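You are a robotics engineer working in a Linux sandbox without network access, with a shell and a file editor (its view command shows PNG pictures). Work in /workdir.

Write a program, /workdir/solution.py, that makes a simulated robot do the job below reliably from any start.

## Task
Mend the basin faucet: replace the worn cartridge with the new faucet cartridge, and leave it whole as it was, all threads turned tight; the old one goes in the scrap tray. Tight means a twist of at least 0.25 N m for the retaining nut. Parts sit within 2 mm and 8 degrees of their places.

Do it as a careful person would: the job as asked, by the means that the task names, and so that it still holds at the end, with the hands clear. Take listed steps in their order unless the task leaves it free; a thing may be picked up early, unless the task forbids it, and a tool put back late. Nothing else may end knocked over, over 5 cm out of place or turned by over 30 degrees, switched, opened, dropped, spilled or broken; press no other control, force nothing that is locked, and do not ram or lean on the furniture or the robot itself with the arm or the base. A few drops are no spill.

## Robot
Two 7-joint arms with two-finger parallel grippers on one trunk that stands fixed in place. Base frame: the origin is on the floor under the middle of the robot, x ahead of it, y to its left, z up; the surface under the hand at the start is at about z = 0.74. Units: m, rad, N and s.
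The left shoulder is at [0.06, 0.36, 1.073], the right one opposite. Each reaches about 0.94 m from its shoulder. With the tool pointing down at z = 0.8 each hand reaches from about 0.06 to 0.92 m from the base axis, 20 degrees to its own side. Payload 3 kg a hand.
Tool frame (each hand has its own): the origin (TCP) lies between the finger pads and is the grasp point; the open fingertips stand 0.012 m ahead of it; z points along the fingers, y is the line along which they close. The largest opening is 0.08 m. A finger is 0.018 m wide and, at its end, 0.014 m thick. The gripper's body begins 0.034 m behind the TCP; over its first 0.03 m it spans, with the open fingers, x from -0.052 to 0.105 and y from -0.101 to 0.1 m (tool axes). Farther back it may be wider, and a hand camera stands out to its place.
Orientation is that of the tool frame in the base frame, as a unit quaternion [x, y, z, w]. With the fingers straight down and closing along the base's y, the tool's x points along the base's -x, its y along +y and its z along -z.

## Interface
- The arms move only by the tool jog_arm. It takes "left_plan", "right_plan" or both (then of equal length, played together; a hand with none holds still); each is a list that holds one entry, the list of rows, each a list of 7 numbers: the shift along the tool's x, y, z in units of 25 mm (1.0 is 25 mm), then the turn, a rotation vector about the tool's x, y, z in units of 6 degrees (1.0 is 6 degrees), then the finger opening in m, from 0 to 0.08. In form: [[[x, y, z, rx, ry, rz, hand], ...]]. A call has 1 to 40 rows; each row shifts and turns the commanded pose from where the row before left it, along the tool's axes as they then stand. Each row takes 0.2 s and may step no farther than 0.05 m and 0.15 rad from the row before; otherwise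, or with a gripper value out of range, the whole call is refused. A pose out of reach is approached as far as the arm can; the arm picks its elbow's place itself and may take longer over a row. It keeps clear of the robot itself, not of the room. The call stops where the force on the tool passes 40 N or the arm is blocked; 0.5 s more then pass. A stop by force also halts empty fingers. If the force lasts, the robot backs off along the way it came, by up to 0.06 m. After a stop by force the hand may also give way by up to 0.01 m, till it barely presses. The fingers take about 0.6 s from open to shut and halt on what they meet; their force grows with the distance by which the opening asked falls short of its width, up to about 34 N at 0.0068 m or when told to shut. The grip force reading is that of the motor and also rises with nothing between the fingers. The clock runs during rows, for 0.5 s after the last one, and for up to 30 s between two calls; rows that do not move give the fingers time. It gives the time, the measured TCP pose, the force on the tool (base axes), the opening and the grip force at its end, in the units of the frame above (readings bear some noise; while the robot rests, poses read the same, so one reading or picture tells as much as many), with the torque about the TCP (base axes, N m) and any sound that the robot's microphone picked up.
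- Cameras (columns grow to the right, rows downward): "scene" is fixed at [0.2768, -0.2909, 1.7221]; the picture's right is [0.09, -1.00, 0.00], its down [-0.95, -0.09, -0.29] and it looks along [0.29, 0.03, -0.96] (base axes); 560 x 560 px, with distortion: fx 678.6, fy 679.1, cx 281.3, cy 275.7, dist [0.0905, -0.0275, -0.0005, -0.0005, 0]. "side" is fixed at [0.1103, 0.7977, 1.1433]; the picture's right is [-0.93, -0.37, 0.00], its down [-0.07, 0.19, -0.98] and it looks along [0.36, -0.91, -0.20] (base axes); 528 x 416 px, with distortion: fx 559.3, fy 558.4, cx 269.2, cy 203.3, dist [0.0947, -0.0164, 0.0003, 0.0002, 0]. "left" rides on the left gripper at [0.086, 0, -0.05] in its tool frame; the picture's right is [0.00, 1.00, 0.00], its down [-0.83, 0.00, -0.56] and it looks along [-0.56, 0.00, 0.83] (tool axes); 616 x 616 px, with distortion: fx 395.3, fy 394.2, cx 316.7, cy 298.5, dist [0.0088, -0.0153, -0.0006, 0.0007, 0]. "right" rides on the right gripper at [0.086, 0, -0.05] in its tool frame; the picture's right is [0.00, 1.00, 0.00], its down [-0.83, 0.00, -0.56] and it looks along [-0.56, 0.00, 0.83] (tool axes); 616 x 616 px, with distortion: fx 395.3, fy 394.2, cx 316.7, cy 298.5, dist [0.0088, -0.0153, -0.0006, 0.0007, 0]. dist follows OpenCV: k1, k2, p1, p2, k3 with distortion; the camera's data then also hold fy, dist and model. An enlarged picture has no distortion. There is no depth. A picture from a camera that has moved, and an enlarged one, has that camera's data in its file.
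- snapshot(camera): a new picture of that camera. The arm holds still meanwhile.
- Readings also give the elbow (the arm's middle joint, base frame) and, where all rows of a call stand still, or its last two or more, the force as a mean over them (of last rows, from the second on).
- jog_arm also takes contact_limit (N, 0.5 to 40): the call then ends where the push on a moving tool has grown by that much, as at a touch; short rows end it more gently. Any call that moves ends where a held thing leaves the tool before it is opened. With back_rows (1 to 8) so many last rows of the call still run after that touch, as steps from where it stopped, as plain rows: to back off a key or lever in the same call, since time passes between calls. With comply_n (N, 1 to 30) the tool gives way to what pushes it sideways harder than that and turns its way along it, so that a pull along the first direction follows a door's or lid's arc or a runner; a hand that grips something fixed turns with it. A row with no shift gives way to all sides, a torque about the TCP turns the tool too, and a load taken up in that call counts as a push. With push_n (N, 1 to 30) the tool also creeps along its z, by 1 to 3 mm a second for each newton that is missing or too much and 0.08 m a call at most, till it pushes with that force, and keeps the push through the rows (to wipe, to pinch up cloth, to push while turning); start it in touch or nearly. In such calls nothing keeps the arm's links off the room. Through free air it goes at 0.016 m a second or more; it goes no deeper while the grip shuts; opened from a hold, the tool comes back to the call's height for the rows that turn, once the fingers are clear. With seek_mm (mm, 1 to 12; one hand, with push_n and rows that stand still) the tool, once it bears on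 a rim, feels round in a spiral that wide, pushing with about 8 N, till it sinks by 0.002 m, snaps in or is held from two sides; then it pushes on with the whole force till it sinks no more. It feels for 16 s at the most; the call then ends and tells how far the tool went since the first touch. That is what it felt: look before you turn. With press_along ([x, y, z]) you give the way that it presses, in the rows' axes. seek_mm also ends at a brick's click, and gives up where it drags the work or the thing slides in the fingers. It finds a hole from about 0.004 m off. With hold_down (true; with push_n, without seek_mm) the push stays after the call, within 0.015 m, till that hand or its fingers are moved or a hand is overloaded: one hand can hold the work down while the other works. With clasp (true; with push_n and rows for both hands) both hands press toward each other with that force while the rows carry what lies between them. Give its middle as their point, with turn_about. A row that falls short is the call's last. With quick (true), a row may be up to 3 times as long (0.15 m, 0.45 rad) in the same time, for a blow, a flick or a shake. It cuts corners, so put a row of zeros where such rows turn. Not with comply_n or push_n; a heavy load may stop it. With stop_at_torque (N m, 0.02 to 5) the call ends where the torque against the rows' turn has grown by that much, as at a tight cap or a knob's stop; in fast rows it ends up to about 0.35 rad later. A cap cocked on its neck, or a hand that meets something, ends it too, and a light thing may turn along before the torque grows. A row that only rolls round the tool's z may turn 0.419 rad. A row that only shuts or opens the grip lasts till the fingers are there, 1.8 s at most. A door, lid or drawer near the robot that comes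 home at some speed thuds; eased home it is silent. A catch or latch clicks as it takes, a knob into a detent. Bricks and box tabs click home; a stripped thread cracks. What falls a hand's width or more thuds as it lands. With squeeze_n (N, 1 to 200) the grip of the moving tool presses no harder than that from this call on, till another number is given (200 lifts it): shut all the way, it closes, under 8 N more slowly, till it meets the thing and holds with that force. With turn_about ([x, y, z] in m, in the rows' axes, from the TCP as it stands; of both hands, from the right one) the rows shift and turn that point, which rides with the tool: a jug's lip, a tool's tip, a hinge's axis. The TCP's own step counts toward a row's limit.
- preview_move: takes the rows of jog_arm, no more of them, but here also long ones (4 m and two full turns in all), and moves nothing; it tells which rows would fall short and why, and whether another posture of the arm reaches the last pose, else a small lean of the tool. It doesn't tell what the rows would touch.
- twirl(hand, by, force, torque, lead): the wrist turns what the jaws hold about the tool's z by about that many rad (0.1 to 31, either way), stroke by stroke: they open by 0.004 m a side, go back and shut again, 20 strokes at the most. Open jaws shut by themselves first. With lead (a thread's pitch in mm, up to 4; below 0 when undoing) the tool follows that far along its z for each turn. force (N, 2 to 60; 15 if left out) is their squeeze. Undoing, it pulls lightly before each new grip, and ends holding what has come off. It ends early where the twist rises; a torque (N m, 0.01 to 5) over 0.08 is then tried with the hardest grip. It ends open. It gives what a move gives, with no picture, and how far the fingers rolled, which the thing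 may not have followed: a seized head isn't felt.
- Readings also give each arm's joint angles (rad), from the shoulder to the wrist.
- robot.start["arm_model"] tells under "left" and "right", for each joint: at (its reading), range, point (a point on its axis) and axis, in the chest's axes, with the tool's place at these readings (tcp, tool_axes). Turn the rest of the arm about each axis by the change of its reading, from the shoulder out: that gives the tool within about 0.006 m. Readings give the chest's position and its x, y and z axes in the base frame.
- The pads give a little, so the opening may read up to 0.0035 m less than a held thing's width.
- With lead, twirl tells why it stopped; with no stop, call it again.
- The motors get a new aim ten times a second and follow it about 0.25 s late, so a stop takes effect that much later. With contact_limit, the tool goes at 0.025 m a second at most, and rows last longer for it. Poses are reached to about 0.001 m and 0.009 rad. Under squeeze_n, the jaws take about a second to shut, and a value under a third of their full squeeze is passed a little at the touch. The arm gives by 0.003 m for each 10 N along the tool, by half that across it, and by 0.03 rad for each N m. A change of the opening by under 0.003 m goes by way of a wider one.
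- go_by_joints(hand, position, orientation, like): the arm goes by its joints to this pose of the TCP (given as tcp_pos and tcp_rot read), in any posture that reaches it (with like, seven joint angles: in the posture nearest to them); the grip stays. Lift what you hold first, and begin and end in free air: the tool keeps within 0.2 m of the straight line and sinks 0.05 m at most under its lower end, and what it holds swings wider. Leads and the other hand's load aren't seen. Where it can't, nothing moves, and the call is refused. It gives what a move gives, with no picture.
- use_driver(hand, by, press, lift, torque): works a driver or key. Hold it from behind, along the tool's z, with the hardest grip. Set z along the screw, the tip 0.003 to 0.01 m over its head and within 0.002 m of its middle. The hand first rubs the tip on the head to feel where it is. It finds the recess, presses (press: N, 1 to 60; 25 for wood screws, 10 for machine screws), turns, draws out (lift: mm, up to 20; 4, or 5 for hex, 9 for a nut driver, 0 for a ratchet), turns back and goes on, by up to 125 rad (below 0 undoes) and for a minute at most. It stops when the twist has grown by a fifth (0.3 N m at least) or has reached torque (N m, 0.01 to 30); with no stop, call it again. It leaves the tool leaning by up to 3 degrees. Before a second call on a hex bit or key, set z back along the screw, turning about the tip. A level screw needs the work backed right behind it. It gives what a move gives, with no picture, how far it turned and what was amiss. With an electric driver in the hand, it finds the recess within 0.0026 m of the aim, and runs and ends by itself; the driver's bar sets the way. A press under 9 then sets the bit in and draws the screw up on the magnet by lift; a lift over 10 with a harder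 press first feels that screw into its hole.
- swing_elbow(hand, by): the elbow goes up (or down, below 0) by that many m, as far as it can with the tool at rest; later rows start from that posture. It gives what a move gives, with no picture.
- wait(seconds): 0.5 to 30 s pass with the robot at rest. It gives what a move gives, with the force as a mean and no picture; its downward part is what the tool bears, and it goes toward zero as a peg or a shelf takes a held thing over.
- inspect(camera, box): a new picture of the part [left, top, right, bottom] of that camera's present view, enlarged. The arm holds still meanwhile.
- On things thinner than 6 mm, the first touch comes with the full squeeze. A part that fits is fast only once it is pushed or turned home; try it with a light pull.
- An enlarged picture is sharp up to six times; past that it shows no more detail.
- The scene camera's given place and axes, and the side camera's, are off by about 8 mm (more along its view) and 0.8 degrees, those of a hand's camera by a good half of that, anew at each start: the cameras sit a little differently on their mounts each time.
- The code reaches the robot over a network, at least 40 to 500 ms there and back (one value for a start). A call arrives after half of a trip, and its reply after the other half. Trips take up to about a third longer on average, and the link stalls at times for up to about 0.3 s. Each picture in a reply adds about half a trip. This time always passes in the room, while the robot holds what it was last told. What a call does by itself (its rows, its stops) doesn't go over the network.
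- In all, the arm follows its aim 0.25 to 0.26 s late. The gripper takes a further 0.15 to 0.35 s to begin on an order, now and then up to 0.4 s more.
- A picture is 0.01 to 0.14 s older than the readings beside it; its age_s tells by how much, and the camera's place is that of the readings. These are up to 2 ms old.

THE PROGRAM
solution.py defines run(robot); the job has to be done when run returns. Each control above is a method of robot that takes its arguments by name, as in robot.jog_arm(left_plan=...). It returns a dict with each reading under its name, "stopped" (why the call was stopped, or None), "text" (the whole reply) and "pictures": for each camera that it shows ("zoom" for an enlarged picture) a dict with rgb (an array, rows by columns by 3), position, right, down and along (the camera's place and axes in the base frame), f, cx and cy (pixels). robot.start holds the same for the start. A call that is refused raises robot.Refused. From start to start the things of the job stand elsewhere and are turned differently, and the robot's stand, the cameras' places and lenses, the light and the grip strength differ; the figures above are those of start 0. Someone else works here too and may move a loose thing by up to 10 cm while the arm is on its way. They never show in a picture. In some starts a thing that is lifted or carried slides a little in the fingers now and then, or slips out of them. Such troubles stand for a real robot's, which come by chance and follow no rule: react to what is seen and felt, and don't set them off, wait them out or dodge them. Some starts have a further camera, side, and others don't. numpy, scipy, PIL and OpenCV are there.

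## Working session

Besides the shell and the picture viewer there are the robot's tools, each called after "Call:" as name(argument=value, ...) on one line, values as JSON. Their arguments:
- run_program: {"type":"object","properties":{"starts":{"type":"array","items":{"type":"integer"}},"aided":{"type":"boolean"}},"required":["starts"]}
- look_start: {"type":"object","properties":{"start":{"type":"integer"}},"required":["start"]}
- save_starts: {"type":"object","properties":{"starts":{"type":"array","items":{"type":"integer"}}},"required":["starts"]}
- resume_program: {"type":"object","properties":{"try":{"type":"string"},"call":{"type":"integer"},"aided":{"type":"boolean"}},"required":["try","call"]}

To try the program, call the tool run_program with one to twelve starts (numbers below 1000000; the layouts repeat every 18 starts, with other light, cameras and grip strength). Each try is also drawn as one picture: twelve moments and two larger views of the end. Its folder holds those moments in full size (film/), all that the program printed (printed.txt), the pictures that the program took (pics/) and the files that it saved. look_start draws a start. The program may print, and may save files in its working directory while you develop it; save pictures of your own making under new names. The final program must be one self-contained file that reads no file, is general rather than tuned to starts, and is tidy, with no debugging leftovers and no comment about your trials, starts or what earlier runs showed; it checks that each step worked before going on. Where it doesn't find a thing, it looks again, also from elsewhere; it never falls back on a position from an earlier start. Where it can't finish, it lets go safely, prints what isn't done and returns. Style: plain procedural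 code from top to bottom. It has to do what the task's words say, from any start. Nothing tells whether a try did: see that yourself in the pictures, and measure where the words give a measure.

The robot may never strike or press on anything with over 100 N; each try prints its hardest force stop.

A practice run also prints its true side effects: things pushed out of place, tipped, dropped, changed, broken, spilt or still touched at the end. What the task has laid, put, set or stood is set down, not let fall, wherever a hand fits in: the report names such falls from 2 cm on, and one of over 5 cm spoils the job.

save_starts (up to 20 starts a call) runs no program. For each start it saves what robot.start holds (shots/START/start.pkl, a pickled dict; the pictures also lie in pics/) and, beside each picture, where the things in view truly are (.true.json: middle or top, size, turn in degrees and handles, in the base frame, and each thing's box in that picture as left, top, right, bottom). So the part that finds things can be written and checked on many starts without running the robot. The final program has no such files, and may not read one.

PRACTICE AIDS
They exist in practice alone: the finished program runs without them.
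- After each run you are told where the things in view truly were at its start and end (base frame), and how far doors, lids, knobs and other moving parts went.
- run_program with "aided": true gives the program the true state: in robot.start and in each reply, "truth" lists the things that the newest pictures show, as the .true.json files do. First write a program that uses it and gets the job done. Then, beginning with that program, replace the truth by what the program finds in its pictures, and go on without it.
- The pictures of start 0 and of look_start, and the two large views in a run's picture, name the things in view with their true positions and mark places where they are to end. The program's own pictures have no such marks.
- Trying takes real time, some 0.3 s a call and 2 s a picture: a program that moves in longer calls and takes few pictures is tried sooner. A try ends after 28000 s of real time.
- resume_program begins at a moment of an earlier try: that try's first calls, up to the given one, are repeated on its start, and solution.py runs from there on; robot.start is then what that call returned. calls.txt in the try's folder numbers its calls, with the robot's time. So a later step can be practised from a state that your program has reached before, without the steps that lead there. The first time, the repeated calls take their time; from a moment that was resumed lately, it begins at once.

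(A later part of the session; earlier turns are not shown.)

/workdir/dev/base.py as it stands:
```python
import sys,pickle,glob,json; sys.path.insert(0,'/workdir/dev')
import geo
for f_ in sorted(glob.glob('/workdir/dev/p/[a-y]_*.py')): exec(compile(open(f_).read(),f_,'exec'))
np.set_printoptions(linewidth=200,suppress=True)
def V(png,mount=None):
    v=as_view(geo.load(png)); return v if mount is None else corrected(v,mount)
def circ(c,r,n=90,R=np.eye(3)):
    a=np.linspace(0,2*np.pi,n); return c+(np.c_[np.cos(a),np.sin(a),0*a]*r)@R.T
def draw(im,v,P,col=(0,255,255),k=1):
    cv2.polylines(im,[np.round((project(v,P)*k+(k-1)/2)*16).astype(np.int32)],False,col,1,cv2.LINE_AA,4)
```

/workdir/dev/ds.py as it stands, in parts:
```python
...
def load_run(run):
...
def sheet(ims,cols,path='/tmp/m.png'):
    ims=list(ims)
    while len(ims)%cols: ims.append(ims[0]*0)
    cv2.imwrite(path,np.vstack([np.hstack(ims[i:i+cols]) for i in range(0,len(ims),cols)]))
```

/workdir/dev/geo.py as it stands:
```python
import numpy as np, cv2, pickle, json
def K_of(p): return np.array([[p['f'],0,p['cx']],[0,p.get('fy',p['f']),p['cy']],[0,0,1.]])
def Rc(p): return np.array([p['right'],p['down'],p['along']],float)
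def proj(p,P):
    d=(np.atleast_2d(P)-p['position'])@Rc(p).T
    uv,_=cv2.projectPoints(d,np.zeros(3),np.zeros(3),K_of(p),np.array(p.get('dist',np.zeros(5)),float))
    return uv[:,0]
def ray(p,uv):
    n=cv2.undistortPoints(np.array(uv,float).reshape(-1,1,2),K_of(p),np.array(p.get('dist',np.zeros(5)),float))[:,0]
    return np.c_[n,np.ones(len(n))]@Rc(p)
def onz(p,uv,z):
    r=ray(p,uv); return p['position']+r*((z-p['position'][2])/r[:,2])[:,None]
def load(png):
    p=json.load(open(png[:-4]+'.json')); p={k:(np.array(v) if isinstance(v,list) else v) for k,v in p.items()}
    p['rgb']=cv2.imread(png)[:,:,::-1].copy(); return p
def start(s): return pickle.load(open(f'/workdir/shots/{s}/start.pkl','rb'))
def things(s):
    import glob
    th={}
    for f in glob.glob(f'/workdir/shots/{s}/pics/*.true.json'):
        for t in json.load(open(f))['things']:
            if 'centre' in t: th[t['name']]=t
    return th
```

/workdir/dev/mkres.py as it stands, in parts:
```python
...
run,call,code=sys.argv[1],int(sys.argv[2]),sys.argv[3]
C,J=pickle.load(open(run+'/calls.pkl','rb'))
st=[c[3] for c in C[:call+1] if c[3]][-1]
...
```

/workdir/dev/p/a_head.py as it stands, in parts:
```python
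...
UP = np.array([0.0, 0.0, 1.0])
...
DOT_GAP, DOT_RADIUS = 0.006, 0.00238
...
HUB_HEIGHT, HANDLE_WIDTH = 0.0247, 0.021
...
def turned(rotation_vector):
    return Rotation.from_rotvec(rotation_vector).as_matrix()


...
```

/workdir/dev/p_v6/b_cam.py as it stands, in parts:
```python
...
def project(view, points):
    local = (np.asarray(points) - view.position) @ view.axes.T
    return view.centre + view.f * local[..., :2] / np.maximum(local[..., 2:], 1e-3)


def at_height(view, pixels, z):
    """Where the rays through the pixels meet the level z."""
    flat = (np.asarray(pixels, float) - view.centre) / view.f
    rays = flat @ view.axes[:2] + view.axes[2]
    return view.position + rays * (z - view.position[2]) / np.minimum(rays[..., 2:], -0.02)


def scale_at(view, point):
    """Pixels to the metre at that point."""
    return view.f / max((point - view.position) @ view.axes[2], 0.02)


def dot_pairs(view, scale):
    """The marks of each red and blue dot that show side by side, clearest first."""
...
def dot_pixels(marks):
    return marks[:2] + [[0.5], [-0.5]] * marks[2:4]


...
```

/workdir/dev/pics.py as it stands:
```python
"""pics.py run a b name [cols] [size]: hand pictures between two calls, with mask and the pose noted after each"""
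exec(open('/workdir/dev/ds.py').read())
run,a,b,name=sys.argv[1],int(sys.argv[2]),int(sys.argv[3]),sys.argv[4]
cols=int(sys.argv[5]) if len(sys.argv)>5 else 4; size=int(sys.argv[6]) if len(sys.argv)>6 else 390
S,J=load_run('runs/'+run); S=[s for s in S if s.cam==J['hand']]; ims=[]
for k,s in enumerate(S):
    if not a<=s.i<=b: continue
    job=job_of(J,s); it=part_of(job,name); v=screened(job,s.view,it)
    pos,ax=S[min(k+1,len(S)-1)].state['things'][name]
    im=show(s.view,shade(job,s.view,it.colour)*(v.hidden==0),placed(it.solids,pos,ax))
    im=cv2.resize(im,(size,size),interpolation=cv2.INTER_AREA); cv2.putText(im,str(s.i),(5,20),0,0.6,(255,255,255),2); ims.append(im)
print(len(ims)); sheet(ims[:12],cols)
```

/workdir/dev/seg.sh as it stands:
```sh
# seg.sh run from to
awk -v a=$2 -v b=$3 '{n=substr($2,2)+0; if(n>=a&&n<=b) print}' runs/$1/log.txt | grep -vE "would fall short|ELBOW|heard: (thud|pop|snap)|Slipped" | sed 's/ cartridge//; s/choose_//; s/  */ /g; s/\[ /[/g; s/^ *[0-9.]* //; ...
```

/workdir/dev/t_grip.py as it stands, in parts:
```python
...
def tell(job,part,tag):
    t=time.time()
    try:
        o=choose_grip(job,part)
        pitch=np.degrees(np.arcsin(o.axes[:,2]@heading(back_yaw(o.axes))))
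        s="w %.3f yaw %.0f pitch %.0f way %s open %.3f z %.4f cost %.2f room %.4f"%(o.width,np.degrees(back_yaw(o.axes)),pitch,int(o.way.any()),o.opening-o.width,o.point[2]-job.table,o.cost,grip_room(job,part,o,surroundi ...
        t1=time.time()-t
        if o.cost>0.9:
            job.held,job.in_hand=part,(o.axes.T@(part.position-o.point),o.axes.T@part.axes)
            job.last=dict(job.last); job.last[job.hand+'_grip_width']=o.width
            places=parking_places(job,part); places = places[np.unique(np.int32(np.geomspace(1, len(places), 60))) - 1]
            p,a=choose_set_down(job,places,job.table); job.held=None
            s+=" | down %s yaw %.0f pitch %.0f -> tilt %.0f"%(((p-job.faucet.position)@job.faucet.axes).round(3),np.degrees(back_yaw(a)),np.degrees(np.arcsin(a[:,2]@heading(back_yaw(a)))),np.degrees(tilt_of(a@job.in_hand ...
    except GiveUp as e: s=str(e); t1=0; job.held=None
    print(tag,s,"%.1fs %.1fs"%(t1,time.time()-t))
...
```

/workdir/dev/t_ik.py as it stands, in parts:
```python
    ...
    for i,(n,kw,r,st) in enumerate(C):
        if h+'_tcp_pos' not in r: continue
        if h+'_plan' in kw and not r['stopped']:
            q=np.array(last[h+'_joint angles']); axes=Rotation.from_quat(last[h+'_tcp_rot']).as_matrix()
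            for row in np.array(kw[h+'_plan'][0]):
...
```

```bash
cd /workdir && cat > dev/tr.py <<'E'
"""tr.py run a b name: calls with the true pose of a thing"""
import pickle,sys,numpy as np
from scipy.spatial.transform import Rotation
np.set_printoptions(linewidth=220,suppress=True)
C,J=pickle.load(open('runs/'+sys.argv[1]+'/calls.pkl','rb')); h=J['hand']; F=J['faucet']
loc=lambda p:str(((np.array(p)-F.position)@F.axes*1000).round().astype(int).tolist()).replace(' ','')
for i,(n,kw,r,st) in enumerate(C):
    if not int(sys.argv[2])<=i+1<=int(sys.argv[3]) or h+'_tcp_pos' not in r: continue
    R=Rotation.from_quat(r[h+'_tcp_rot']).as_matrix()
    ts=' '.join('%s y%d t%d'%(loc(t['centre']),t['yaw'],t['tilt']) for name in sys.argv[4:] for t in r.get('truth') or [] if name in t['name'] and 'centre' in t)
    print(i+1,'%.0f'%r['time_s'],len(kw.get(h+'_plan',[[]])[0]),loc(r[h+'_tcp_pos']),'y%.0f'%np.degrees(np.arctan2(-R[1,0],-R[0,0])),'t%.0f'%np.degrees(np.arccos(min(1,-R[2,2]))),'w%.1f'%(1000*r[h+'_grip_width']),'|',ts,(r['stopped'] or '')[:60].replace('stopped in ','').replace(' (right hand)',''))
E
python dev/tr.py 047_start234 348 363 lever; echo; python dev/tr.py 047_start207 88 97 lever; echo;  python dev/tr.py 047_start229 165 175 lever; echo; python dev/tr.py 047_start233 268 350 lever "scrap tray"
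```

```text
348 712 6 [74,96,49] y59 t0 w63.9 | [89,122,16] y-31 t0 
352 714 1 [73,96,49] y59 t0 w63.9 | [89,122,16] y-31 t0 
353 717 9 [73,96,14] y59 t0 w63.9 | [89,122,16] y-31 t0 
354 719 1 [73,96,14] y59 t0 w41.3 | [89,122,16] y-31 t0 
358 722 3 [73,96,28] y59 t0 w41.3 | [88,123,30] y-31 t0 
359 729 22 [46,59,119] y37 t0 w41.9 | [88,78,31] y55 t116 
360 730 22 [44,58,120] y36 t0 w33.7 | [104,96,12] y82 t175 row 2: the held thing left the tool;
361 731 1 [45,59,120] y36 t0 w63.6 | [104,96,12] y82 t175 
362 733 5 [45,59,140] y36 t0 w63.6 | [104,96,12] y82 t175 
363 737 15 [-14,84,183] y-24 t20 w79.4 | [104,96,12] y82 t175 

88 188 10 [0,0,187] y-0 t0 w80.2 | [31,0,140] y-90 t0 
91 191 7 [-1,1,159] y15 t0 w64.1 | [31,0,140] y-90 t0 
92 192 1 [-1,1,159] y15 t0 w64.1 | [31,0,140] y-90 t0 
93 195 8 [1,1,129] y15 t0 w64.1 | [31,0,140] y-90 t0 
94 197 1 [1,0,129] y15 t0 w40.0 | [31,0,140] y-90 t0 
95 199 6 [0,1,155] y15 t0 w33.7 | [47,-87,24] y7 t21 
96 201 1 [0,1,155] y15 t0 w63.8 | [107,-32,12] y-159 t175 
97 203 5 [-1,0,175] y15 t0 w63.8 | [107,-32,12] y-159 t175 

168 376 1 [73,95,48] y65 t0 w63.6 | [86,124,16] y-25 t0 
169 379 9 [72,95,13] y65 t0 w63.6 | [86,124,16] y-25 t0 
170 380 1 [72,95,13] y65 t0 w41.3 | [85,124,16] y-25 t0 
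172 382 3 [72,95,28] y65 t0 w41.3 | [85,124,30] y-25 t0 
173 384 23 [72,94,51] y64 t0 w36.5 | [84,120,16] y-21 t0 row 6: the held thing left the tool;
174 386 1 [72,94,51] y64 t0 w63.4 | [84,120,16] y-21 t0 
175 388 5 [72,95,71] y64 t0 w63.4 | [84,120,16] y-21 t0 

268 649 1 [89,-88,48] y-63 t0 w63.8 | [103,-115,16] y-152 t0 [-33,-190,17] y-87 t0 
269 652 9 [89,-89,13] y-63 t0 w63.8 | [103,-115,16] y-152 t0 [-33,-190,17] y-87 t0 
270 654 1 [89,-89,13] y-63 t0 w41.3 | [103,-115,16] y-152 t0 [-33,-190,17] y-87 t0 
274 658 3 [88,-89,27] y-63 t0 w41.3 | [101,-115,30] y-152 t0 [-33,-190,17] y-87 t0 
275 662 23 [69,-68,73] y-50 t0 w36.7 | [44,-88,13] y-75 t174 [-33,-190,17] y-87 t0 row 13: the held thing left the tool
276 664 1 [70,-69,73] y-50 t0 w63.7 | [44,-88,13] y-75 t174 [-33,-190,17] y-87 t0 
277 666 5 [70,-68,93] y-50 t0 w63.7 | [44,-88,13] y-75 t174 [-33,-190,17] y-87 t0 
278 668 0 [70,-69,93] y-50 t0 w63.7 | [44,-88,13] y-75 t174 [-33,-190,17] y-87 t0 
279 670 11 [21,-23,183] y-43 t20 w79.6 | [44,-88,13] y-75 t174 [-33,-190,17] y-87 t0 
281 676 7 [16,-55,183] y-23 t20 w79.6 | [44,-88,13] y-75 t174 [-33,-190,17] y-87 t0 
286 685 0 [16,-55,183] y-23 t20 w79.6 | [44,-88,13] y-75 t174 [-33,-190,17] y-87 t0 
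287 690 19 [73,-80,64] y-77 t34 w64.0 | [44,-88,13] y-75 t174 [-33,-190,17] y-87 t0 
289 692 1 [75,-81,64] y-77 t34 w64.0 | [44,-88,13] y-75 t174 [-33,-190,17] y-87 t0 
290 694 9 [74,-80,30] y-77 t34 w64.0 | [44,-88,13] y-75 t174 [-33,-190,17] y-87 t0 
291 696 1 [73,-79,30] y-77 t34 w41.9 | [43,-89,13] y-74 t174 [-33,-191,17] y-87 t0 
293 700 10 [75,-78,64] y-77 t34 w34.7 | [42,-87,13] y-70 t174 [-33,-191,17] y-87 t0 row 9: the held thing left the tool;
294 701 1 [75,-79,64] y-77 t34 w64.3 | [42,-87,13] y-70 t174 [-33,-191,17] y-87 t0 
295 703 5 [75,-79,83] y-77 t34 w64.3 | [42,-87,13] y-70 t174 [-33,-191,17] y-87 t0 
296 705 0 [75,-79,84] y-77 t34 w64.3 | [42,-87,13] y-70 t174 [-33,-191,17] y-87 t0 
297 710 18 [16,-54,182] y-23 t20 w79.8 | [42,-87,13] y-70 t174 [-33,-191,17] y-87 t0 
303 722 18 [93,-137,78] y-72 t34 w64.1 | [42,-87,13] y-70 t174 [-33,-191,17] y-87 t0 
305 724 1 [92,-137,78] y-72 t34 w64.1 | [42,-87,13] y-70 t174 [-33,-191,17] y-87 t0 
306 726 9 [93,-138,42] y-72 t34 w64.1 | [42,-87,13] y-70 t174 [-33,-191,17] y-87 t0 
307 730 16 [73,-81,29] y-72 t34 w64.1 | [42,-87,13] y-70 t174 [-33,-191,17] y-87 t0 
308 732 1 [73,-81,29] y-72 t34 w41.4 | [41,-87,13] y-70 t174 [-33,-192,17] y-87 t0 
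310 737 16 [93,-138,43] y-72 t34 w41.5 | [61,-143,26] y-70 t174 [-34,-237,17] y-102 t0 
311 740 7 [93,-138,76] y-72 t34 w41.5 | [61,-142,59] y-70 t174 [-34,-238,17] y-102 t0 
312 741 2 [93,-138,80] y-72 t34 w41.5 | [61,-143,63] y-70 t174 [-34,-238,17] y-102 t0 
314 754 33 [142,-135,46] y7 t57 w41.5 | [163,-164,40] y81 t90 [-34,-238,17] y-102 t0 
315 757 12 [141,-136,28] y7 t57 w41.5 | [162,-165,22] y83 t90 [-34,-238,17] y-102 t0 row 12: the force on the tool change
316 758 1 [142,-136,28] y7 t57 w63.1 | [164,-170,17] y-84 t91 [-34,-238,17] y-102 t0 
317 761 7 [105,-141,51] y7 t57 w63.1 | [164,-170,17] y-80 t91 [-34,-238,17] y-102 t0 
318 764 14 [89,-131,183] y-3 t20 w79.9 | [164,-170,17] y-80 t91 [-34,-238,17] y-102 t0 
320 779 6 [101,-139,185] y-3 t20 w79.9 | [164,-170,17] y-80 t91 [-34,-238,17] y-102 t0 
326 798 0 [101,-139,185] y-3 t20 w79.9 | [164,-170,17] y-80 t91 [-34,-238,17] y-102 t0 
327 804 16 [165,-144,63] y6 t34 w64.3 | [164,-170,17] y-80 t91 [-34,-238,17] y-102 t0 
329 806 1 [165,-144,63] y6 t34 w64.3 | [164,-170,17] y-80 t91 [-34,-238,17] y-102 t0 
330 808 9 [164,-144,43] y6 t34 w64.4 | [165,-169,17] y-49 t95 [-34,-238,17] y-102 t0 row 7: the force on the tool changed
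331 810 4 [165,-145,63] y6 t34 w64.3 | [165,-169,17] y-50 t95 [-34,-238,17] y-102 t0 
332 814 16 [101,-142,182] y-3 t20 w80.2 | [165,-169,17] y-50 t95 [-34,-238,17] y-102 t0 
338 836 13 [151,-139,60] y1 t11 w63.6 | [165,-169,17] y-50 t95 [-34,-238,17] y-102 t0 
340 838 1 [151,-139,59] y1 t11 w63.6 | [165,-169,17] y-50 t95 [-34,-238,17] y-102 t0 
341 840 9 [152,-138,24] y1 t11 w63.6 | [165,-169,17] y-50 t95 [-34,-238,17] y-102 t0 
342 842 1 [152,-138,24] y1 t11 w41.5 | [165,-169,17] y-50 t95 [-34,-238,17] y-102 t0 
344 844 3 [153,-138,38] y1 t11 w41.5 | [166,-169,31] y-50 t95 [-34,-238,17] y-102 t0 
345 846 2 [152,-138,43] y1 t11 w41.5 | [165,-168,36] y-50 t95 [-34,-238,17] y-102 t0 
347 856 22 [138,-83,39] y96 t57 w41.5 | [167,-68,47] y-77 t26 [-34,-238,17] y-102 t0 
348 858 8 [138,-83,24] y96 t57 w41.5 | [167,-68,32] y-77 t26 [-34,-238,17] y-102 t0 
349 860 1 [138,-84,24] y96 t57 w63.0 | [171,-63,27] y-71 t28 [-34,-238,17] y-102 t0 
350 862 7 [142,-121,48] y96 t57 w63.0 | [183,-72,16] y-63 t0 [-34,-238,17] y-102 t0 
```

```bash
cd /workdir && sh dev/seg.sh 047_start234 360 400 150; cat dev/ds.py | head -60; cat dev/t_lever.py; python dev/pics.py 047_start234 364 398 lever 4 390
```

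```text
#393 TEXT ['right hand out of reach, approached as far as the arm can: row 6 (row 6: the arm is stretched; short by 0.025 m and 0.0 rad)']
#394 TEXT ['right hand out of reach, approached as far as the arm can: row 2 (row 2: the arm is stretched; short by 0.023 m and 0.0 rad)']
#396 TEXT ['right hand out of reach, approached as far as the arm can: row 3 (row 3: the arm is stretched; short by 0.008 m and 0.0 rad)']
#399 find lever at [-1.9 -364.1 21. ] y-8 t90 ERR [135.7 455.8 24.7] y-179.6 T175
#399 grip NONE
#400 drag at [-0.002 -0.35 0.05 ] yaw -87 pitch -20 way [0. 0.06 0. ]
exec(open('/workdir/dev/base.py').read())
NAMES={"lever":"faucet lever","nut":"retaining nut","new cartridge":"faucet cartridge","worn cartridge":"worn cartridge","scrap tray":"scrap tray"}
def truth(r,name):
    for t in r.get('truth',[]):
        if t['name']==NAMES[name] and 'centre' in t:
            axes=turned(UP*np.radians(t['yaw']-(0 if name=='scrap tray' else 90)))
            off={"lever":[0.031,0,0.0157],"nut":[0,0,0.012],"scrap tray":[0,0,0.0175]}.get(name,[0.0015,0,0.033])
            return np.array(t['centre'])-axes@off,axes,t['tilt']
def load_run(run):
    C,J=pickle.load(open(run+'/calls.pkl','rb')); out=[]
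    for i,(n,kw,r,st) in enumerate(C):
        for c,p in (r.get('pictures') or {}).items():
            if n in('snapshot','inspect'):
                p=dict(p); p['rgb']=cv2.imdecode(p['rgb'],1); v=as_view(p)
                if kw.get('camera')==J['hand']: v=corrected(v,J['mount'])
                out.append(SimpleNamespace(i=i+1,cam=kw.get('camera'),kind=n,view=v,reply=r,state=st))
    return out,J
def job_of(J,s):
    job=SimpleNamespace(**J); fa=J['faucet']; make_things(job); job.faucet=fa; job.last=s.state['last']; job.held=None
    job.robot=SimpleNamespace(snapshot=lambda camera:None)
    half = reading(job, "grip_width") / 2
    fingers = [block((-x, x), (side * (half + inner), side * (half + outer)), zs) for side in (-1, 1)
               for x, inner, outer, zs in ((0.0105, 0, 0.017, (-0.034, 0.0135)), (0.016, 0.005, 0.045, (-0.05, -0.008)))]
    s.view.hidden = shadow(s.view,placed(fingers, *tool_pose(job)))
    for it in job.parts+[job.tray]: it.position,it.axes=s.state['things'][it.name]
    job.held=part_of(job,s.state['held']) if s.state['held'] else None; job.in_hand=s.state['in_hand']
    return job
def part_of(job,name): return [p for p in job.parts+[job.tray] if p.name==name][0]
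def show(view,mask,solids,screens=(),k=1):
    im=view.rgb[:,:,::-1].copy(); im=np.uint8(255*(im/255.)**0.7)
    if mask is not None:
        cs,_=cv2.findContours(np.uint8(mask>0.5),cv2.RETR_LIST,cv2.CHAIN_APPROX_NONE); cv2.drawContours(im,cs,-1,(255,0,255),1)
    for sol,col in ((solids,(0,255,255)),(screens,(255,255,0))):
        for q in sol: cv2.polylines(im,[cv2.convexHull(np.int32(project(view,q)*16))],True,col,1,cv2.LINE_AA,4)
    return im
def sheet(ims,cols,path='/tmp/m.png'):
    ims=list(ims)
    while len(ims)%cols: ims.append(ims[0]*0)
    cv2.imwrite(path,np.vstack([np.hstack(ims[i:i+cols]) for i in range(0,len(ims),cols)]))
exec(open('/workdir/dev/ds.py').read())
import time,sys
from multiprocessing import Pool
keep=pickle.load(open('/tmp/lever_keep.pkl','rb'))
spot_dots=lambda job,view: False
def one(k):
    run,i,kind,tilt,c,s,J=keep[k]
    job=job_of(J,s); tmp=SimpleNamespace(); make_things(tmp); job.faucet.solids=tmp.faucet.solids
    it=job.lever; tmp.lever.position,tmp.lever.axes=it.position,it.axes; t0=time.time(); r=spot(job,it,s.view)
    err=(it.position+it.axes@[0.031,0,0.0157]-c)*1000
    v=screened(job,s.view,it); m=shade(job,s.view,it.colour)
    good=r and np.linalg.norm(err[:2])<4 and abs(np.degrees(tilt_of(it.axes))-tilt)<20
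    p=project(s.view,c); h=0.075*scale_at(s.view,c); q=130/h
    im=show(s.view,m*(v.hidden==0),placed(it.solids,it.position,it.axes) if r else [])
    im=cv2.warpAffine(im,np.array([[q,0,130-q*p[0]],[0,q,130-q*p[1]]]),(260,260),flags=cv2.INTER_CUBIC)
    if r and np.linalg.norm(err)>60:
        p=project(s.view,it.position); im=cv2.warpAffine(show(s.view,m*(v.hidden==0),placed(it.solids,it.position,it.axes)),np.array([[q/2,0,130-q/2*p[0]],[0,q/2,130-q/2*p[1]]]),(260,260))
    name='%s:%d'%(run[5:].replace('_start','s'),i)
    cv2.putText(im,name,(3,14),0,0.5,(255,255,255),1)
    sc=(likeness if 'likeness' in globals() else agreement)(v,m,it,(it.position,it.axes))
    whole=in_picture(s.view,p+0.045*scale_at(s.view,c)*np.array([[1,1],[-1,-1]])).all()
    return name,kind,tilt,r,good,err.round(1),sc,time.time()-t0,im,whole
if __name__=="__main__":
    cv2.setNumThreads(1)
    with Pool(2) as P: R=P.map(one,[k for k in range(len(keep)) if eval(sys.argv[1] if len(sys.argv)>1 else 'True',{'k':k,'tilt':keep[k][3],'run':keep[k][0]})])
    W=[r for r in R if r[9]]
    print('whole in view',len(W),'good',sum(r[4] for r in W),'wrong',sum(r[3] and not r[4] for r in R),'time %.1f'%np.mean([r[7] for r in R]))
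    for lab,sel in (('side',[r for r in W if r[2]<120 and r[4]]),('up',[r for r in W if r[2]>120 and r[4]])):
        if sel: print(lab,len(sel),'score',np.percentile([r[6] for r in sel],[0,10,50]).round(2),'err',np.percentile([np.linalg.norm(r[5][:2]) for r in sel],[50,90,100]).round(1))
    bad=[r for r in R if not r[4] and (r[9] or r[3])]
    for r in bad: print(r[:4],r[5] if r[3] else '','%.2f'%r[6])
    if bad: sheet([r[8] for r in bad[:24]],6)
22
```

View /tmp/m.png

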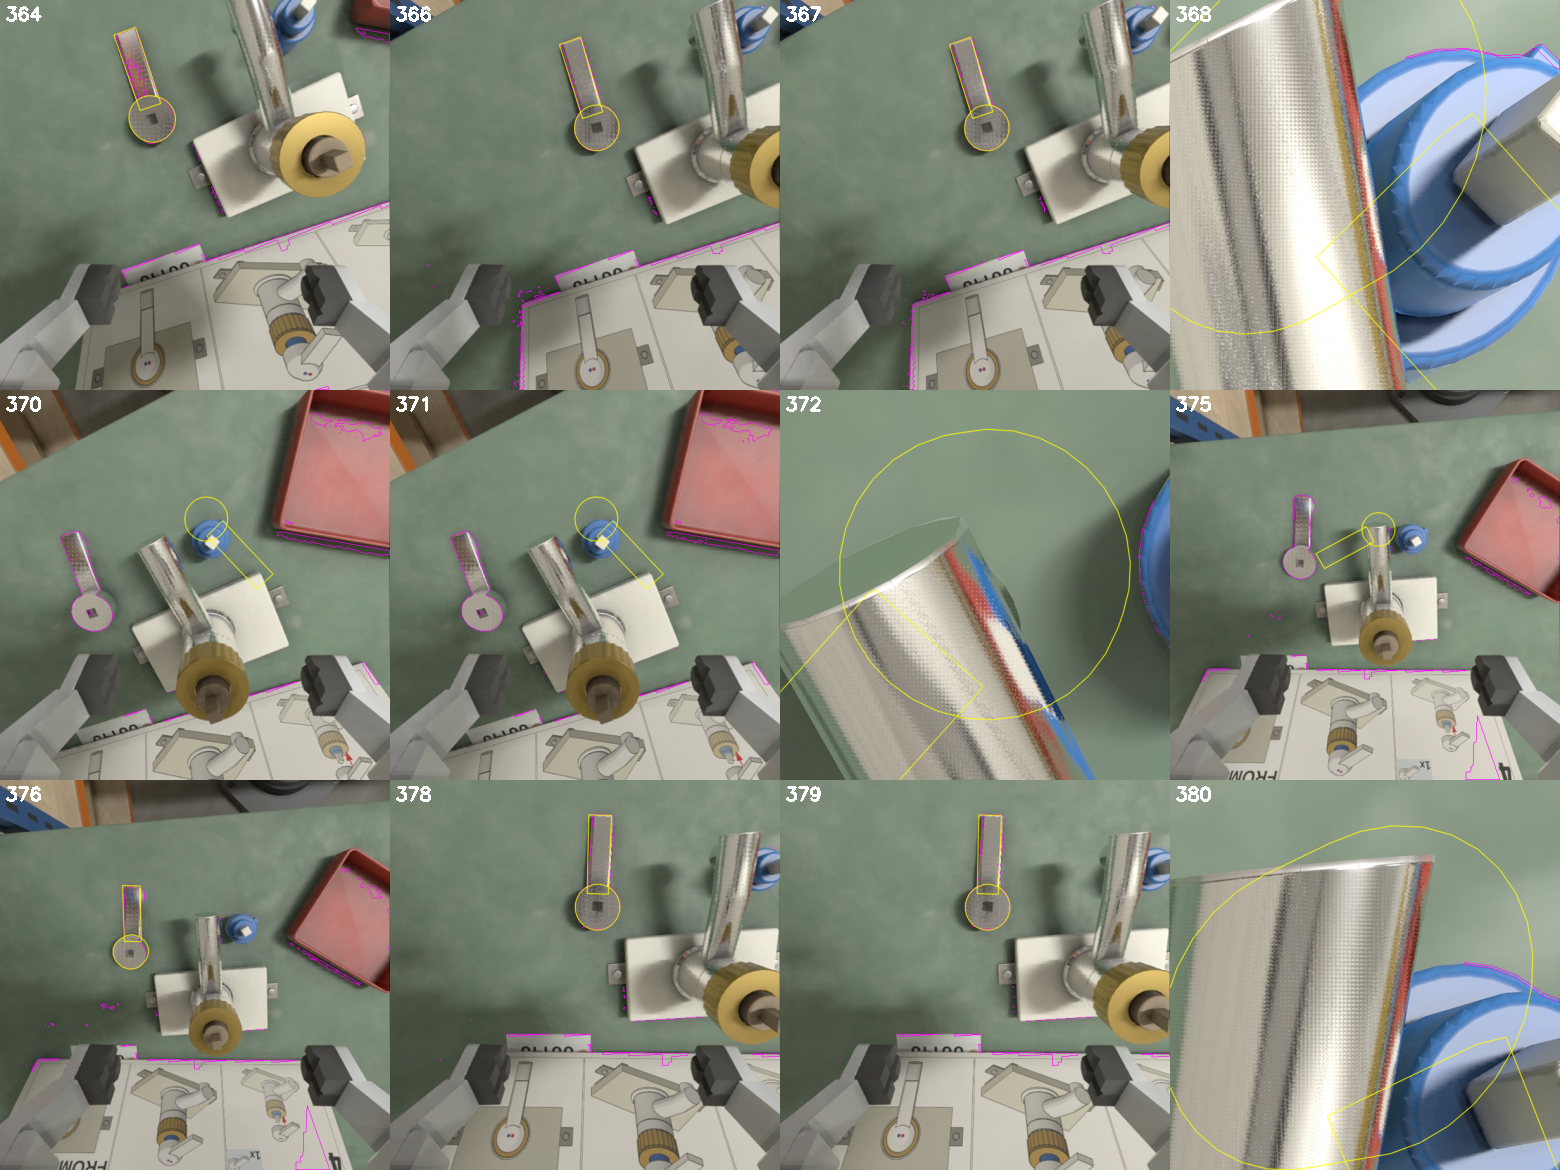

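```bash
cd /workdir && python dev/pics.py 047_start234 392 398 lever 4 390 && cp /tmp/m.png /tmp/m1.png && python dev/pics.py 043_start226 55 61 lever 5 312 && python - <<'E'
import cv2,numpy as np,pickle
a,b=cv2.imread('/tmp/m1.png'),cv2.imread('/tmp/m.png')
ims=[]
for run in ('047_start234','043_start226'):
    C,J=pickle.load(open('runs/'+run+'/calls.pkl','rb'))
    h=J['heights']; e=J['edge_distance']
    im=np.dstack([np.uint8(np.clip(h/0.15,0,1)*255),np.uint8((e>0.008)*90),np.uint8((h>0)*150)])
    ims.append(cv2.resize(im.transpose(1,0,2)[::-1,::-1],(420,420),interpolation=0))
c=np.hstack(ims); c=np.hstack([c,np.zeros((420,1560-840,3),np.uint8)])
cv2.imwrite('/tmp/m.png',np.vstack([a[:390],b[:312],c]))
E
```

```text
4
5
```

View /tmp/m.png

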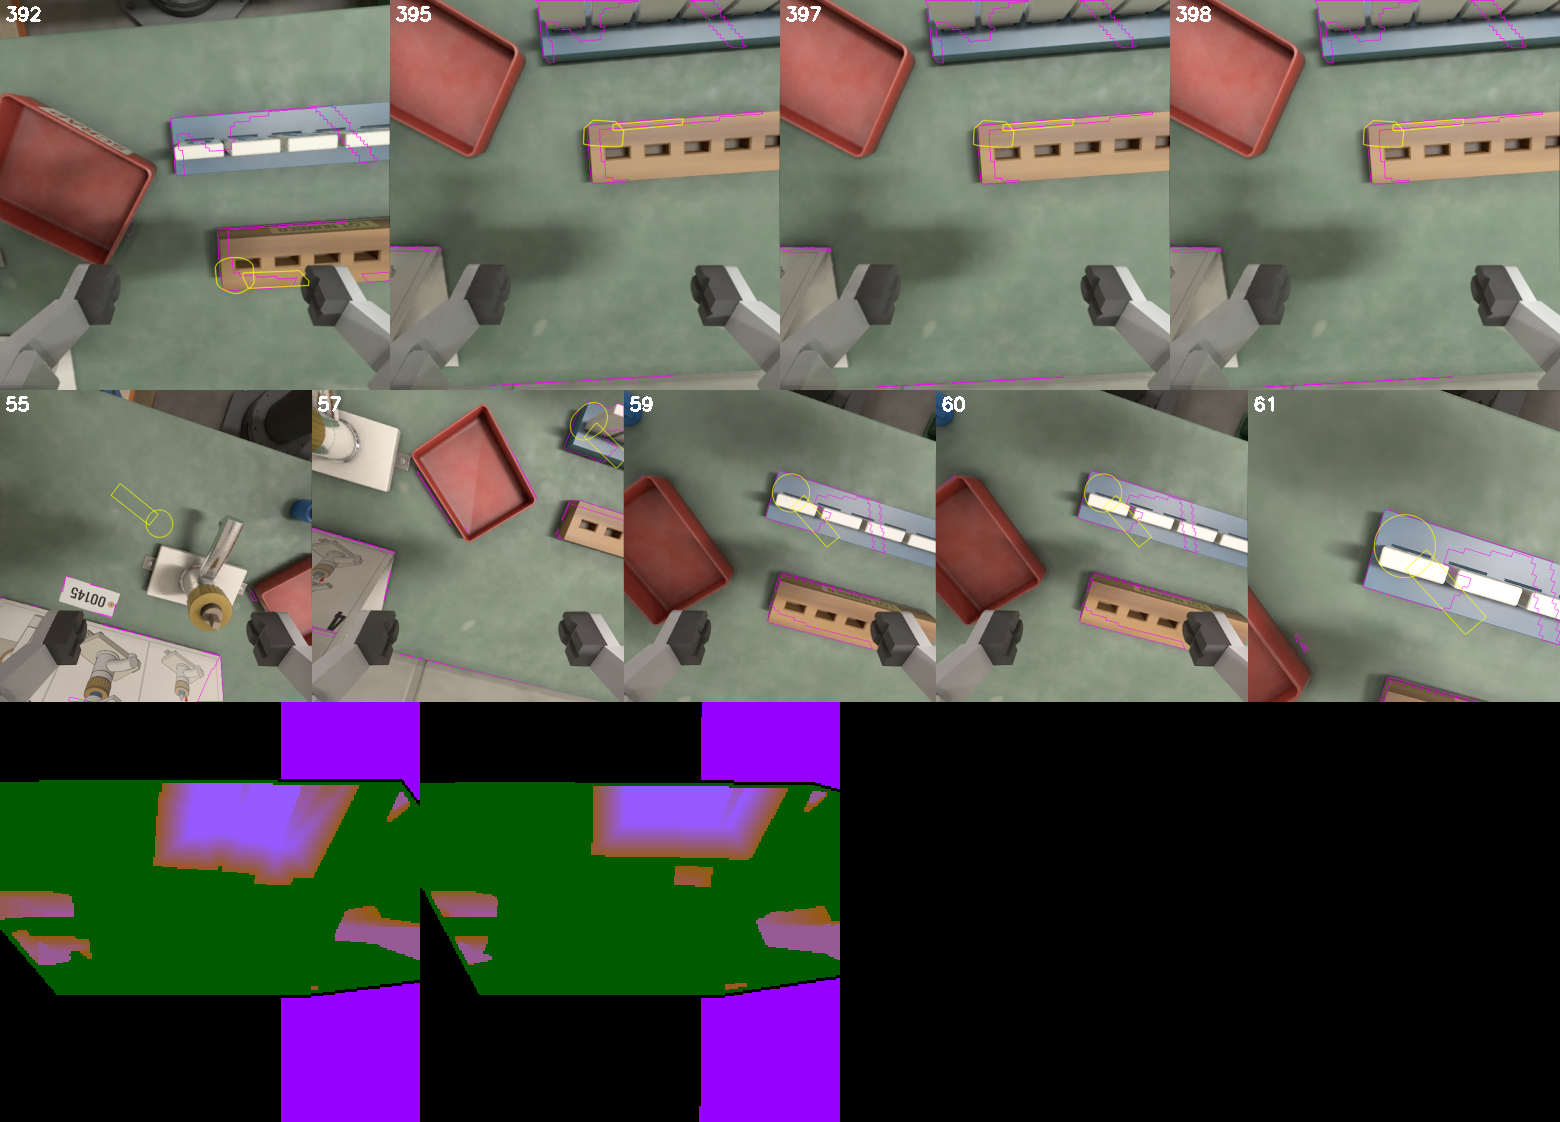

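```bash
cd /workdir && python dev/tr.py 047_start225 105 122 lever; sh dev/seg.sh 047_start225 105 125 130; echo; python dev/tr.py 047_start231 318 345 lever; sh dev/seg.sh 047_start231 322 395 130
```

```text
107 248 25 [69,105,65] y72 t0 w80.1 | [80,130,11] y-18 t21 
111 256 8 [70,98,47] y94 t0 w63.6 | [80,130,11] y-18 t21 
115 259 1 [70,98,47] y94 t0 w63.6 | [80,130,11] y-18 t21 
116 262 9 [70,99,13] y94 t0 w63.6 | [80,130,11] y-18 t21 
117 263 1 [69,98,14] y94 t0 w50.8 | [78,130,12] y-17 t19 row 1: the force on the tool passed 
118 264 1 [69,98,12] y94 t0 w63.9 | [79,125,16] y-19 t0 
119 269 18 [21,60,183] y38 t20 w80.2 | [79,125,16] y-19 t0 
#109 find lever at [69.9 96.7 6.2] y73 t21 ERR [0.5 4.2 10.7] y0.1 T21
#110 grip yaw 94 pitch 0 way 0 cost 1.06
#114 check_place True lever at [70.2 96.4 6.2] y73 t21 ERR [0.3 4.4 10.7] y0.1 T21
#117 FORCE stopped in row 1 (right hand): the force on the tool passed its limit at 40 N (t
#118 take_loose FAILED

319 623 22 [49,61,119] y57 t0 w40.1 | [72,81,131] y-48 t0 
320 629 22 [71,88,30] y76 t0 w40.1 | [86,115,41] y-29 t1 
323 632 8 [71,88,14] y76 t0 w40.1 | [86,115,26] y-29 t1 
324 634 1 [72,88,15] y76 t0 w62.5 | [89,118,11] y-29 t21 
325 636 7 [71,88,60] y76 t0 w62.5 | [89,118,11] y-29 t21 
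326 639 15 [20,50,184] y36 t20 w79.8 | [89,118,11] y-29 t21 
330 645 18 [33,139,99] y-44 t20 w79.8 | [89,118,11] y-29 t21 
333 650 21 [79,94,64] y60 t0 w79.8 | [89,118,11] y-29 t21 
337 655 0 [79,94,65] y60 t0 w79.8 | [89,118,11] y-29 t21 
338 658 9 [95,129,50] y63 t0 w42.8 | [89,118,11] y-29 t21 
341 662 14 [23,53,183] y36 t20 w79.9 | [89,118,11] y-29 t21 
345 667 18 [34,139,98] y-44 t20 w79.9 | [89,118,11] y-29 t21 
#322 measure_held True lever at [71.1 87.6 25.3] y61 t1 ERR [0.5 0.2 -0.2] y-0.4 T1 inhand [-0.9 -0.2 5. ]
#324 REL table 15 0.0401 0.7546 [3.6 2.2 15. ] 1 21 None
#335 find lever at [71.8 88.6 6.2] y61 t21 ERR [2.7 2.2 10.7] y-0.7 T21
#336 grip yaw 63 pitch 0 way 0 cost 1.25
#340 check_place False lever at [71.8 88.6 6.2] y61 t21 ERR [2.7 2.2 10.7] y-0.7 T21
#340 take_loose FAILED
#350 find lever at [71.6 88.6 6.5] y61 t21 ERR [3. 2.2 11. ] y-0.7 T21
#351 grip yaw 63 pitch -23 way 0 cost 1.33
#355 check_place True lever at [72. 89. 6.4] y61 t21 ERR [2.6 1.8 10.9] y-0.7 T21
#359 check_place True lever at [71.9 89. 6.4] y61 t21 ERR [2.6 1.8 10.9] y-0.7 T21
#361 set_down [0.148 -0.057 0.025] yaw 76 pitch -40
#365 measure_held True lever at [136.3 -78.4 3.3] y-89 t90 ERR [2.1 -18.5 -16.2] y-166.1 T8 inhand [-43.2 -6.1 14.2]
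#366 set_down [0.182 0.065 0.015] yaw -14 pitch 23
#369 glide BUMP : the force on the tool changed by as much as was asked; the commanded pose now 
#371 measure_held False lever at [133.2 55.6 41.8] y41 t40 ERR [2.6 -5.8 11.3] y44.0 T51 inhand [-43.2 -6.1 14.2]
#373 glide BUMP the arm was blocked (forearm on something outside); the commanded pose is now t
#376 measure_held True lever at [137.8 88.5 83.7] y-119 t106 ERR [2.1 -38.4 41.2] y-110.7 T56 inhand [-57.1 -38.7 -9.3]
#378 glide BUMP the arm was blocked (forearm on something outside); the commanded pose is now t
#381 measure_held True lever at [157.8 97.4 115.4] y-103 t121 ERR [-16.4 -30.1 48.9] y-90.0 T58 inhand [-44. -34.3 -21.9]
#385 measure_held True lever at [159.8 108.7 149.2] y-98 t118 ERR [-19.4 -32.8 46.7] y-84.4 T59 inhand [-42.5 -36.9 -20. ]
#386 set_down [0.18 0.107 0.024] yaw 66 pitch -29
#389 measure_held False lever at [128. 79.2 40.3] y6 t91 ERR [36.1 -10.3 18.8] y-60.2 T7 inhand [-42.5 -36.9 -20. ]
#391 REL table 15 0.022 0.7602 [-1. -0.1 -2.8] 7 0 None
```

```bash
cd /workdir && sh dev/seg.sh 047_start234 540 705 135 | grep -v "check_place True\|TEXT"
```

```text
#542 find lever at [78.1 14.1 57.3] y160 t78 ERR [56.6 77.3 61. ] y-11.9 T175
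#542 grip NONE
#543 drag at [0.079 0.031 0.086] yaw -87 pitch -20 way [0. 0.09 0. ]
#546 FORCE stopped in row 22 (right hand): the force on the tool passed its limit at 40 N (
#547 take_loose FAILED
#558 find lever at [72.9 96.1 25.7] y-7 t176 ERR [63.1 -8.1 29.4] y-179.7 T175
#560 grip yaw 53 pitch 0 way 0 cost 3.43
#567 lower_into_place False
#569 set_down [0.169 -0.065 0.03 ] yaw -24 pitch 6
#571 measure_held False lever at [168.1 -63.2 82.6] y-84 t175 inhand [-0.3 -0.3 -0.5]
#573 set_down FAILED
#574 set_down [0.153 0.072 0.03 ] yaw 6 pitch 6
#575 measure_held False lever at [152.9 71.1 72.3] y-54 t175 inhand [-0.3 -0.3 -0.5]
#577 REL table 15 0.0387 0.7729 [4.4 0.9 3.6] 161 175 None
#583 find lever at [157.5 73.3 25.7] y-62 t176 ERR [29.2 -56.2 29.4] y-179.4 T175
#587 grip yaw 89 pitch 0 way 0 cost 3.42
#594 lower_into_place False
#596 set_down [0.192 0.039 0.028] yaw 66 pitch -6
#597 measure_held False lever at [191.7 38.4 50.7] y-85 t177 inhand [0.4 -0.2 -5.2]
#599 REL table 15 0.0408 0.7604 [0. 0. 0.] 175 175 None
#604 find lever at [191.1 40.7 25.7] y-85 t176 ERR [5.6 -63.1 29.4] y-179.9 T175
#606 grip yaw 5 pitch 34 way 0 cost 2.48
#608 glide BUMP the arm was blocked (forearm on something outside); the commanded pose is now t
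#617 lower_into_place False
#619 set_down [0.101 0.137 0.021] yaw -4 pitch -52
#620 measure_held False lever at [104.3 136.6 63.7] y-89 t94 inhand [2.9 -0.4 2.4]
#622 REL table 15 0.0414 0.761 [-26. -23.9 -26.4] 94 91 None
#631 find lever at [103.8 132.2 21. ] y-8 t90 ERR [-18.5 -32.6 19.7] y-8.1 T91
#634 grip yaw -8 pitch 29 way 0 cost 1.25
#642 lower_into_place False
#644 set_down [0.056 0.167 0.015] yaw 86 pitch -52
#645 measure_held False lever at [55.3 174.4 93.7] y3 t10 inhand [-1.5 -0. 10.9]
#648 set_down FAILED
#649 set_down [0.143 0.136 0.02 ] yaw -4 pitch -57
#650 glide BUMP : the arm was blocked (forearm on something outside); the commanded pose is now 
#651 measure_held False lever at [143.5 137.5 56.6] y-84 t6 inhand [-1.5 -0. 10.9]
#652 measure_held False lever at [152.5 134.5 48.8] y-87 t4 inhand [-1.5 -0. 10.9]
#654 set_down FAILED
#655 set_down [0.167 -0.073 0.022] yaw 86 pitch -29
#657 measure_held False lever at [167.6 -68.9 32.2] y4 t33 inhand [-1.5 -0. 10.9]
#659 REL table 15 0.0388 0.7641 [-6.6 7.2 2.1] 41 29 None
#674 find lever at [173.8 -67.7 8.2] y32 t24 ERR [2.7 1.8 12.9] y-0.2 T24
#675 grip yaw 28 pitch 0 way 0 cost 1.26
#684 check_place False lever at [173.5 -67.5 8.3] y32 t24 ERR [1.5 3.5 13. ] y1.8 T23
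#687 set_down [0.184 -0.081 0.027] yaw 86 pitch -23
#690 measure_held True lever at [183.8 -120.6 20.8] y85 t8 ERR [-3.4 -0.8 0.5] y0.9 T7 inhand [-45.3 2.5 6.5]
#692 REL table 15 0.022 0.7627 [-0.9 0.6 -0.4] 1 0 None
#703 find lever at [181.6 -120.7 0. ] y86 t0 ERR [-0.1 -0.7 -0.3] y-0.4 T0
#703 !! bring GiveUp('the lever could not be brought to its place')
#705 END
```

```bash
cd /workdir && cat dev/base.py; cat > /tmp/dots.py <<'E'
exec(open('/workdir/dev/ds.py').read())
import glob
from multiprocessing import Pool
def one(run):
    try: S,J=load_run(run)
    except Exception as e: return []
    out=[]
    for k,s in enumerate(S):
        if s.kind!='inspect' or s.cam!=J['hand']: continue
        C=None
        sc=s.view.rgb.shape[0]/0.04
        # dot zooms cover 4 cm
        t=[t for t in s.reply.get('truth',[]) if t['name']=='faucet lever' and 'centre' in t]
        lev=s.state['things']['lever']
        if not (s.i,run) in ZOOM: continue
        pairs=dot_pairs(s.view,ZOOM[s.i,run])
        if not pairs: continue
        m=pairs[0]; sc=ZOOM[s.i,run]
        true=False
        if t and t[0]['tilt']<75:
            true=np.linalg.norm(project(s.view,np.array(t[0]['centre']))-m[:2])/sc<0.05
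        Sh=np.array([[m[6]+m[4],m[5]],[m[5],m[6]-m[4]]])
        ev=np.linalg.eigvalsh(Sh)
        out.append((run[5:],s.i,true,t[0]['tilt'] if t else -1,ev[1]/sc/DOT_RADIUS,ev[0]/ev[1],np.linalg.norm(np.linalg.solve(Sh,m[2:4])),np.linalg.norm(m[2:4])/sc/DOT_GAP))
    return out
ZOOM={}
runs=[r for r in sorted(glob.glob('runs/04[1237]_*')+glob.glob('runs/039_*'))]
for run in runs:
    C,J=pickle.load(open(run+'/calls.pkl','rb'))
    for i,(n,kw,r,st) in enumerate(C):
        if n=='inspect' and kw['camera']==J['hand']:
            p=r['pictures']['zoom']; half=(kw['box'][2]-kw['box'][0])/2; size=cv2.imdecode(p['rgb'],1).shape[0]
            ZOOM[i+1,run]=(size/2/0.02,half,size)
import json
Z={}
for (i,run),(sc,half,size) in ZOOM.items(): Z[i,run]=(sc,half,size)
pickle.dump(Z,open('/tmp/Z.pkl','wb'))
print(len(Z),np.percentile([v[1] for v in Z.values()],[0,10,50,90,100]))
E
echo
```

```text
import sys,pickle,glob,json; sys.path.insert(0,'/workdir/dev')
import geo
for f_ in sorted(glob.glob('/workdir/dev/p/[a-y]_*.py')): exec(compile(open(f_).read(),f_,'exec'))
np.set_printoptions(linewidth=200,suppress=True)
def V(png,mount=None):
    v=as_view(geo.load(png)); return v if mount is None else corrected(v,mount)
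def circ(c,r,n=90,R=np.eye(3)):
    a=np.linspace(0,2*np.pi,n); return c+(np.c_[np.cos(a),np.sin(a),0*a]*r)@R.T
def draw(im,v,P,col=(0,255,255),k=1):
    cv2.polylines(im,[np.round((project(v,P)*k+(k-1)/2)*16).astype(np.int32)],False,col,1,cv2.LINE_AA,4)
```

```bash
cd /workdir && cat > /tmp/dots.py <<'E'
exec(open('/workdir/dev/ds.py').read())
import glob
from multiprocessing import Pool
def one(run):
    try: S,J=load_run(run)
    except Exception as e: return []
    out=[]
    for k,s in enumerate(S):
        if s.kind!='inspect' or s.cam!=J['hand']: continue
        v=s.view; size=v.rgb.shape[0]
        t=[t for t in s.reply.get('truth',[]) if t['name']=='faucet lever' and 'centre' in t]
        pt=at_height(v,np.array([size/2,size/2]),J['table']+HUB_HEIGHT); true=False
        if t and t[0]['tilt']<75:
            ax=turned(UP*np.radians(t[0]['yaw']-90)); top=np.array(t[0]['centre'])+ax@[-0.031,0,0.009]
            if np.abs(project(v,top)-size/2).max()<size*0.6: pt,true=top,True
        sc=scale_at(v,pt)
        if size/sc>0.085: continue
        pairs=dot_pairs(v,sc)
        if not pairs: continue
        m=pairs[0]
        Sh=np.array([[m[6]+m[4],m[5]],[m[5],m[6]-m[4]]])
        ev=np.linalg.eigvalsh(Sh)
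        im=cv2.resize(v.rgb[...,::-1],(156,156),interpolation=cv2.INTER_AREA)
        for p in dot_pixels(m): cv2.circle(im,tuple(np.int32(p*156/size)),2,(0,255,0),-1)
        out.append((run[5:],s.i,true,t[0]['tilt'] if t else -1,ev[1]/sc/DOT_RADIUS,ev[0]/ev[1],np.linalg.norm(np.linalg.solve(Sh,m[2:4])),np.linalg.norm(m[2:4])/sc/DOT_GAP,im))
    return out
if __name__=="__main__":
    cv2.setNumThreads(1)
    runs=sorted(glob.glob('runs/04[1237]_*')+glob.glob('runs/039_*'))
    with Pool(2) as P: R=sum(P.map(one,runs),[])
    pickle.dump(R,open('/tmp/dots.pkl','wb'))
    for lab in (True,False):
        A=np.array([r[4:8] for r in R if r[2]==lab]); print(lab,len(A)); print(np.percentile(A,[0,1,5,50,95,99,100],axis=0).round(2).T)
E
time python /tmp/dots.py
```

```text
True 945
[[0.92 0.97 0.97 1.   1.05 1.12 1.46]
 [0.2  0.4  0.43 0.75 0.98 0.99 0.99]
 [2.21 2.53 2.53 2.54 2.57 2.59 8.15]
 [0.75 0.89 0.98 1.   1.03 1.09 1.34]]
False 14
[[0.9  0.9  0.91 1.61 1.68 1.68 1.68]
 [0.22 0.22 0.23 0.35 0.86 0.87 0.87]
 [1.54 1.55 1.58 2.53 3.57 3.89 3.97]
 [0.49 0.49 0.5  0.9  1.49 1.52 1.53]]
real	2m54.995s
user	5m22.514s
sys	0m6.818s
```

```bash
cd /workdir && python - <<'E'
exec(open('/workdir/dev/ds.py').read())
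R=pickle.load(open('/tmp/dots.pkl','rb'))
odd=[r for r in R if not r[2] or not (0.9<r[4]<1.15 and 2.4<r[6]<2.7 and 0.8<r[7]<1.15)]
ims=[]
for r in odd:
    im=r[8].copy(); cv2.putText(im,'%s %d'%(r[0].replace('_start','s'),r[1]),(2,11),0,0.38,(0,255,255),1); cv2.putText(im,'%s %.2f %.2f %.2f'%('T' if r[2] else 'F',r[4],r[6],r[7]),(2,150),0,0.42,(0,255,255),1); ims.append(im)
sheet(ims,9); print(len(ims))
E
```

```text
21
```

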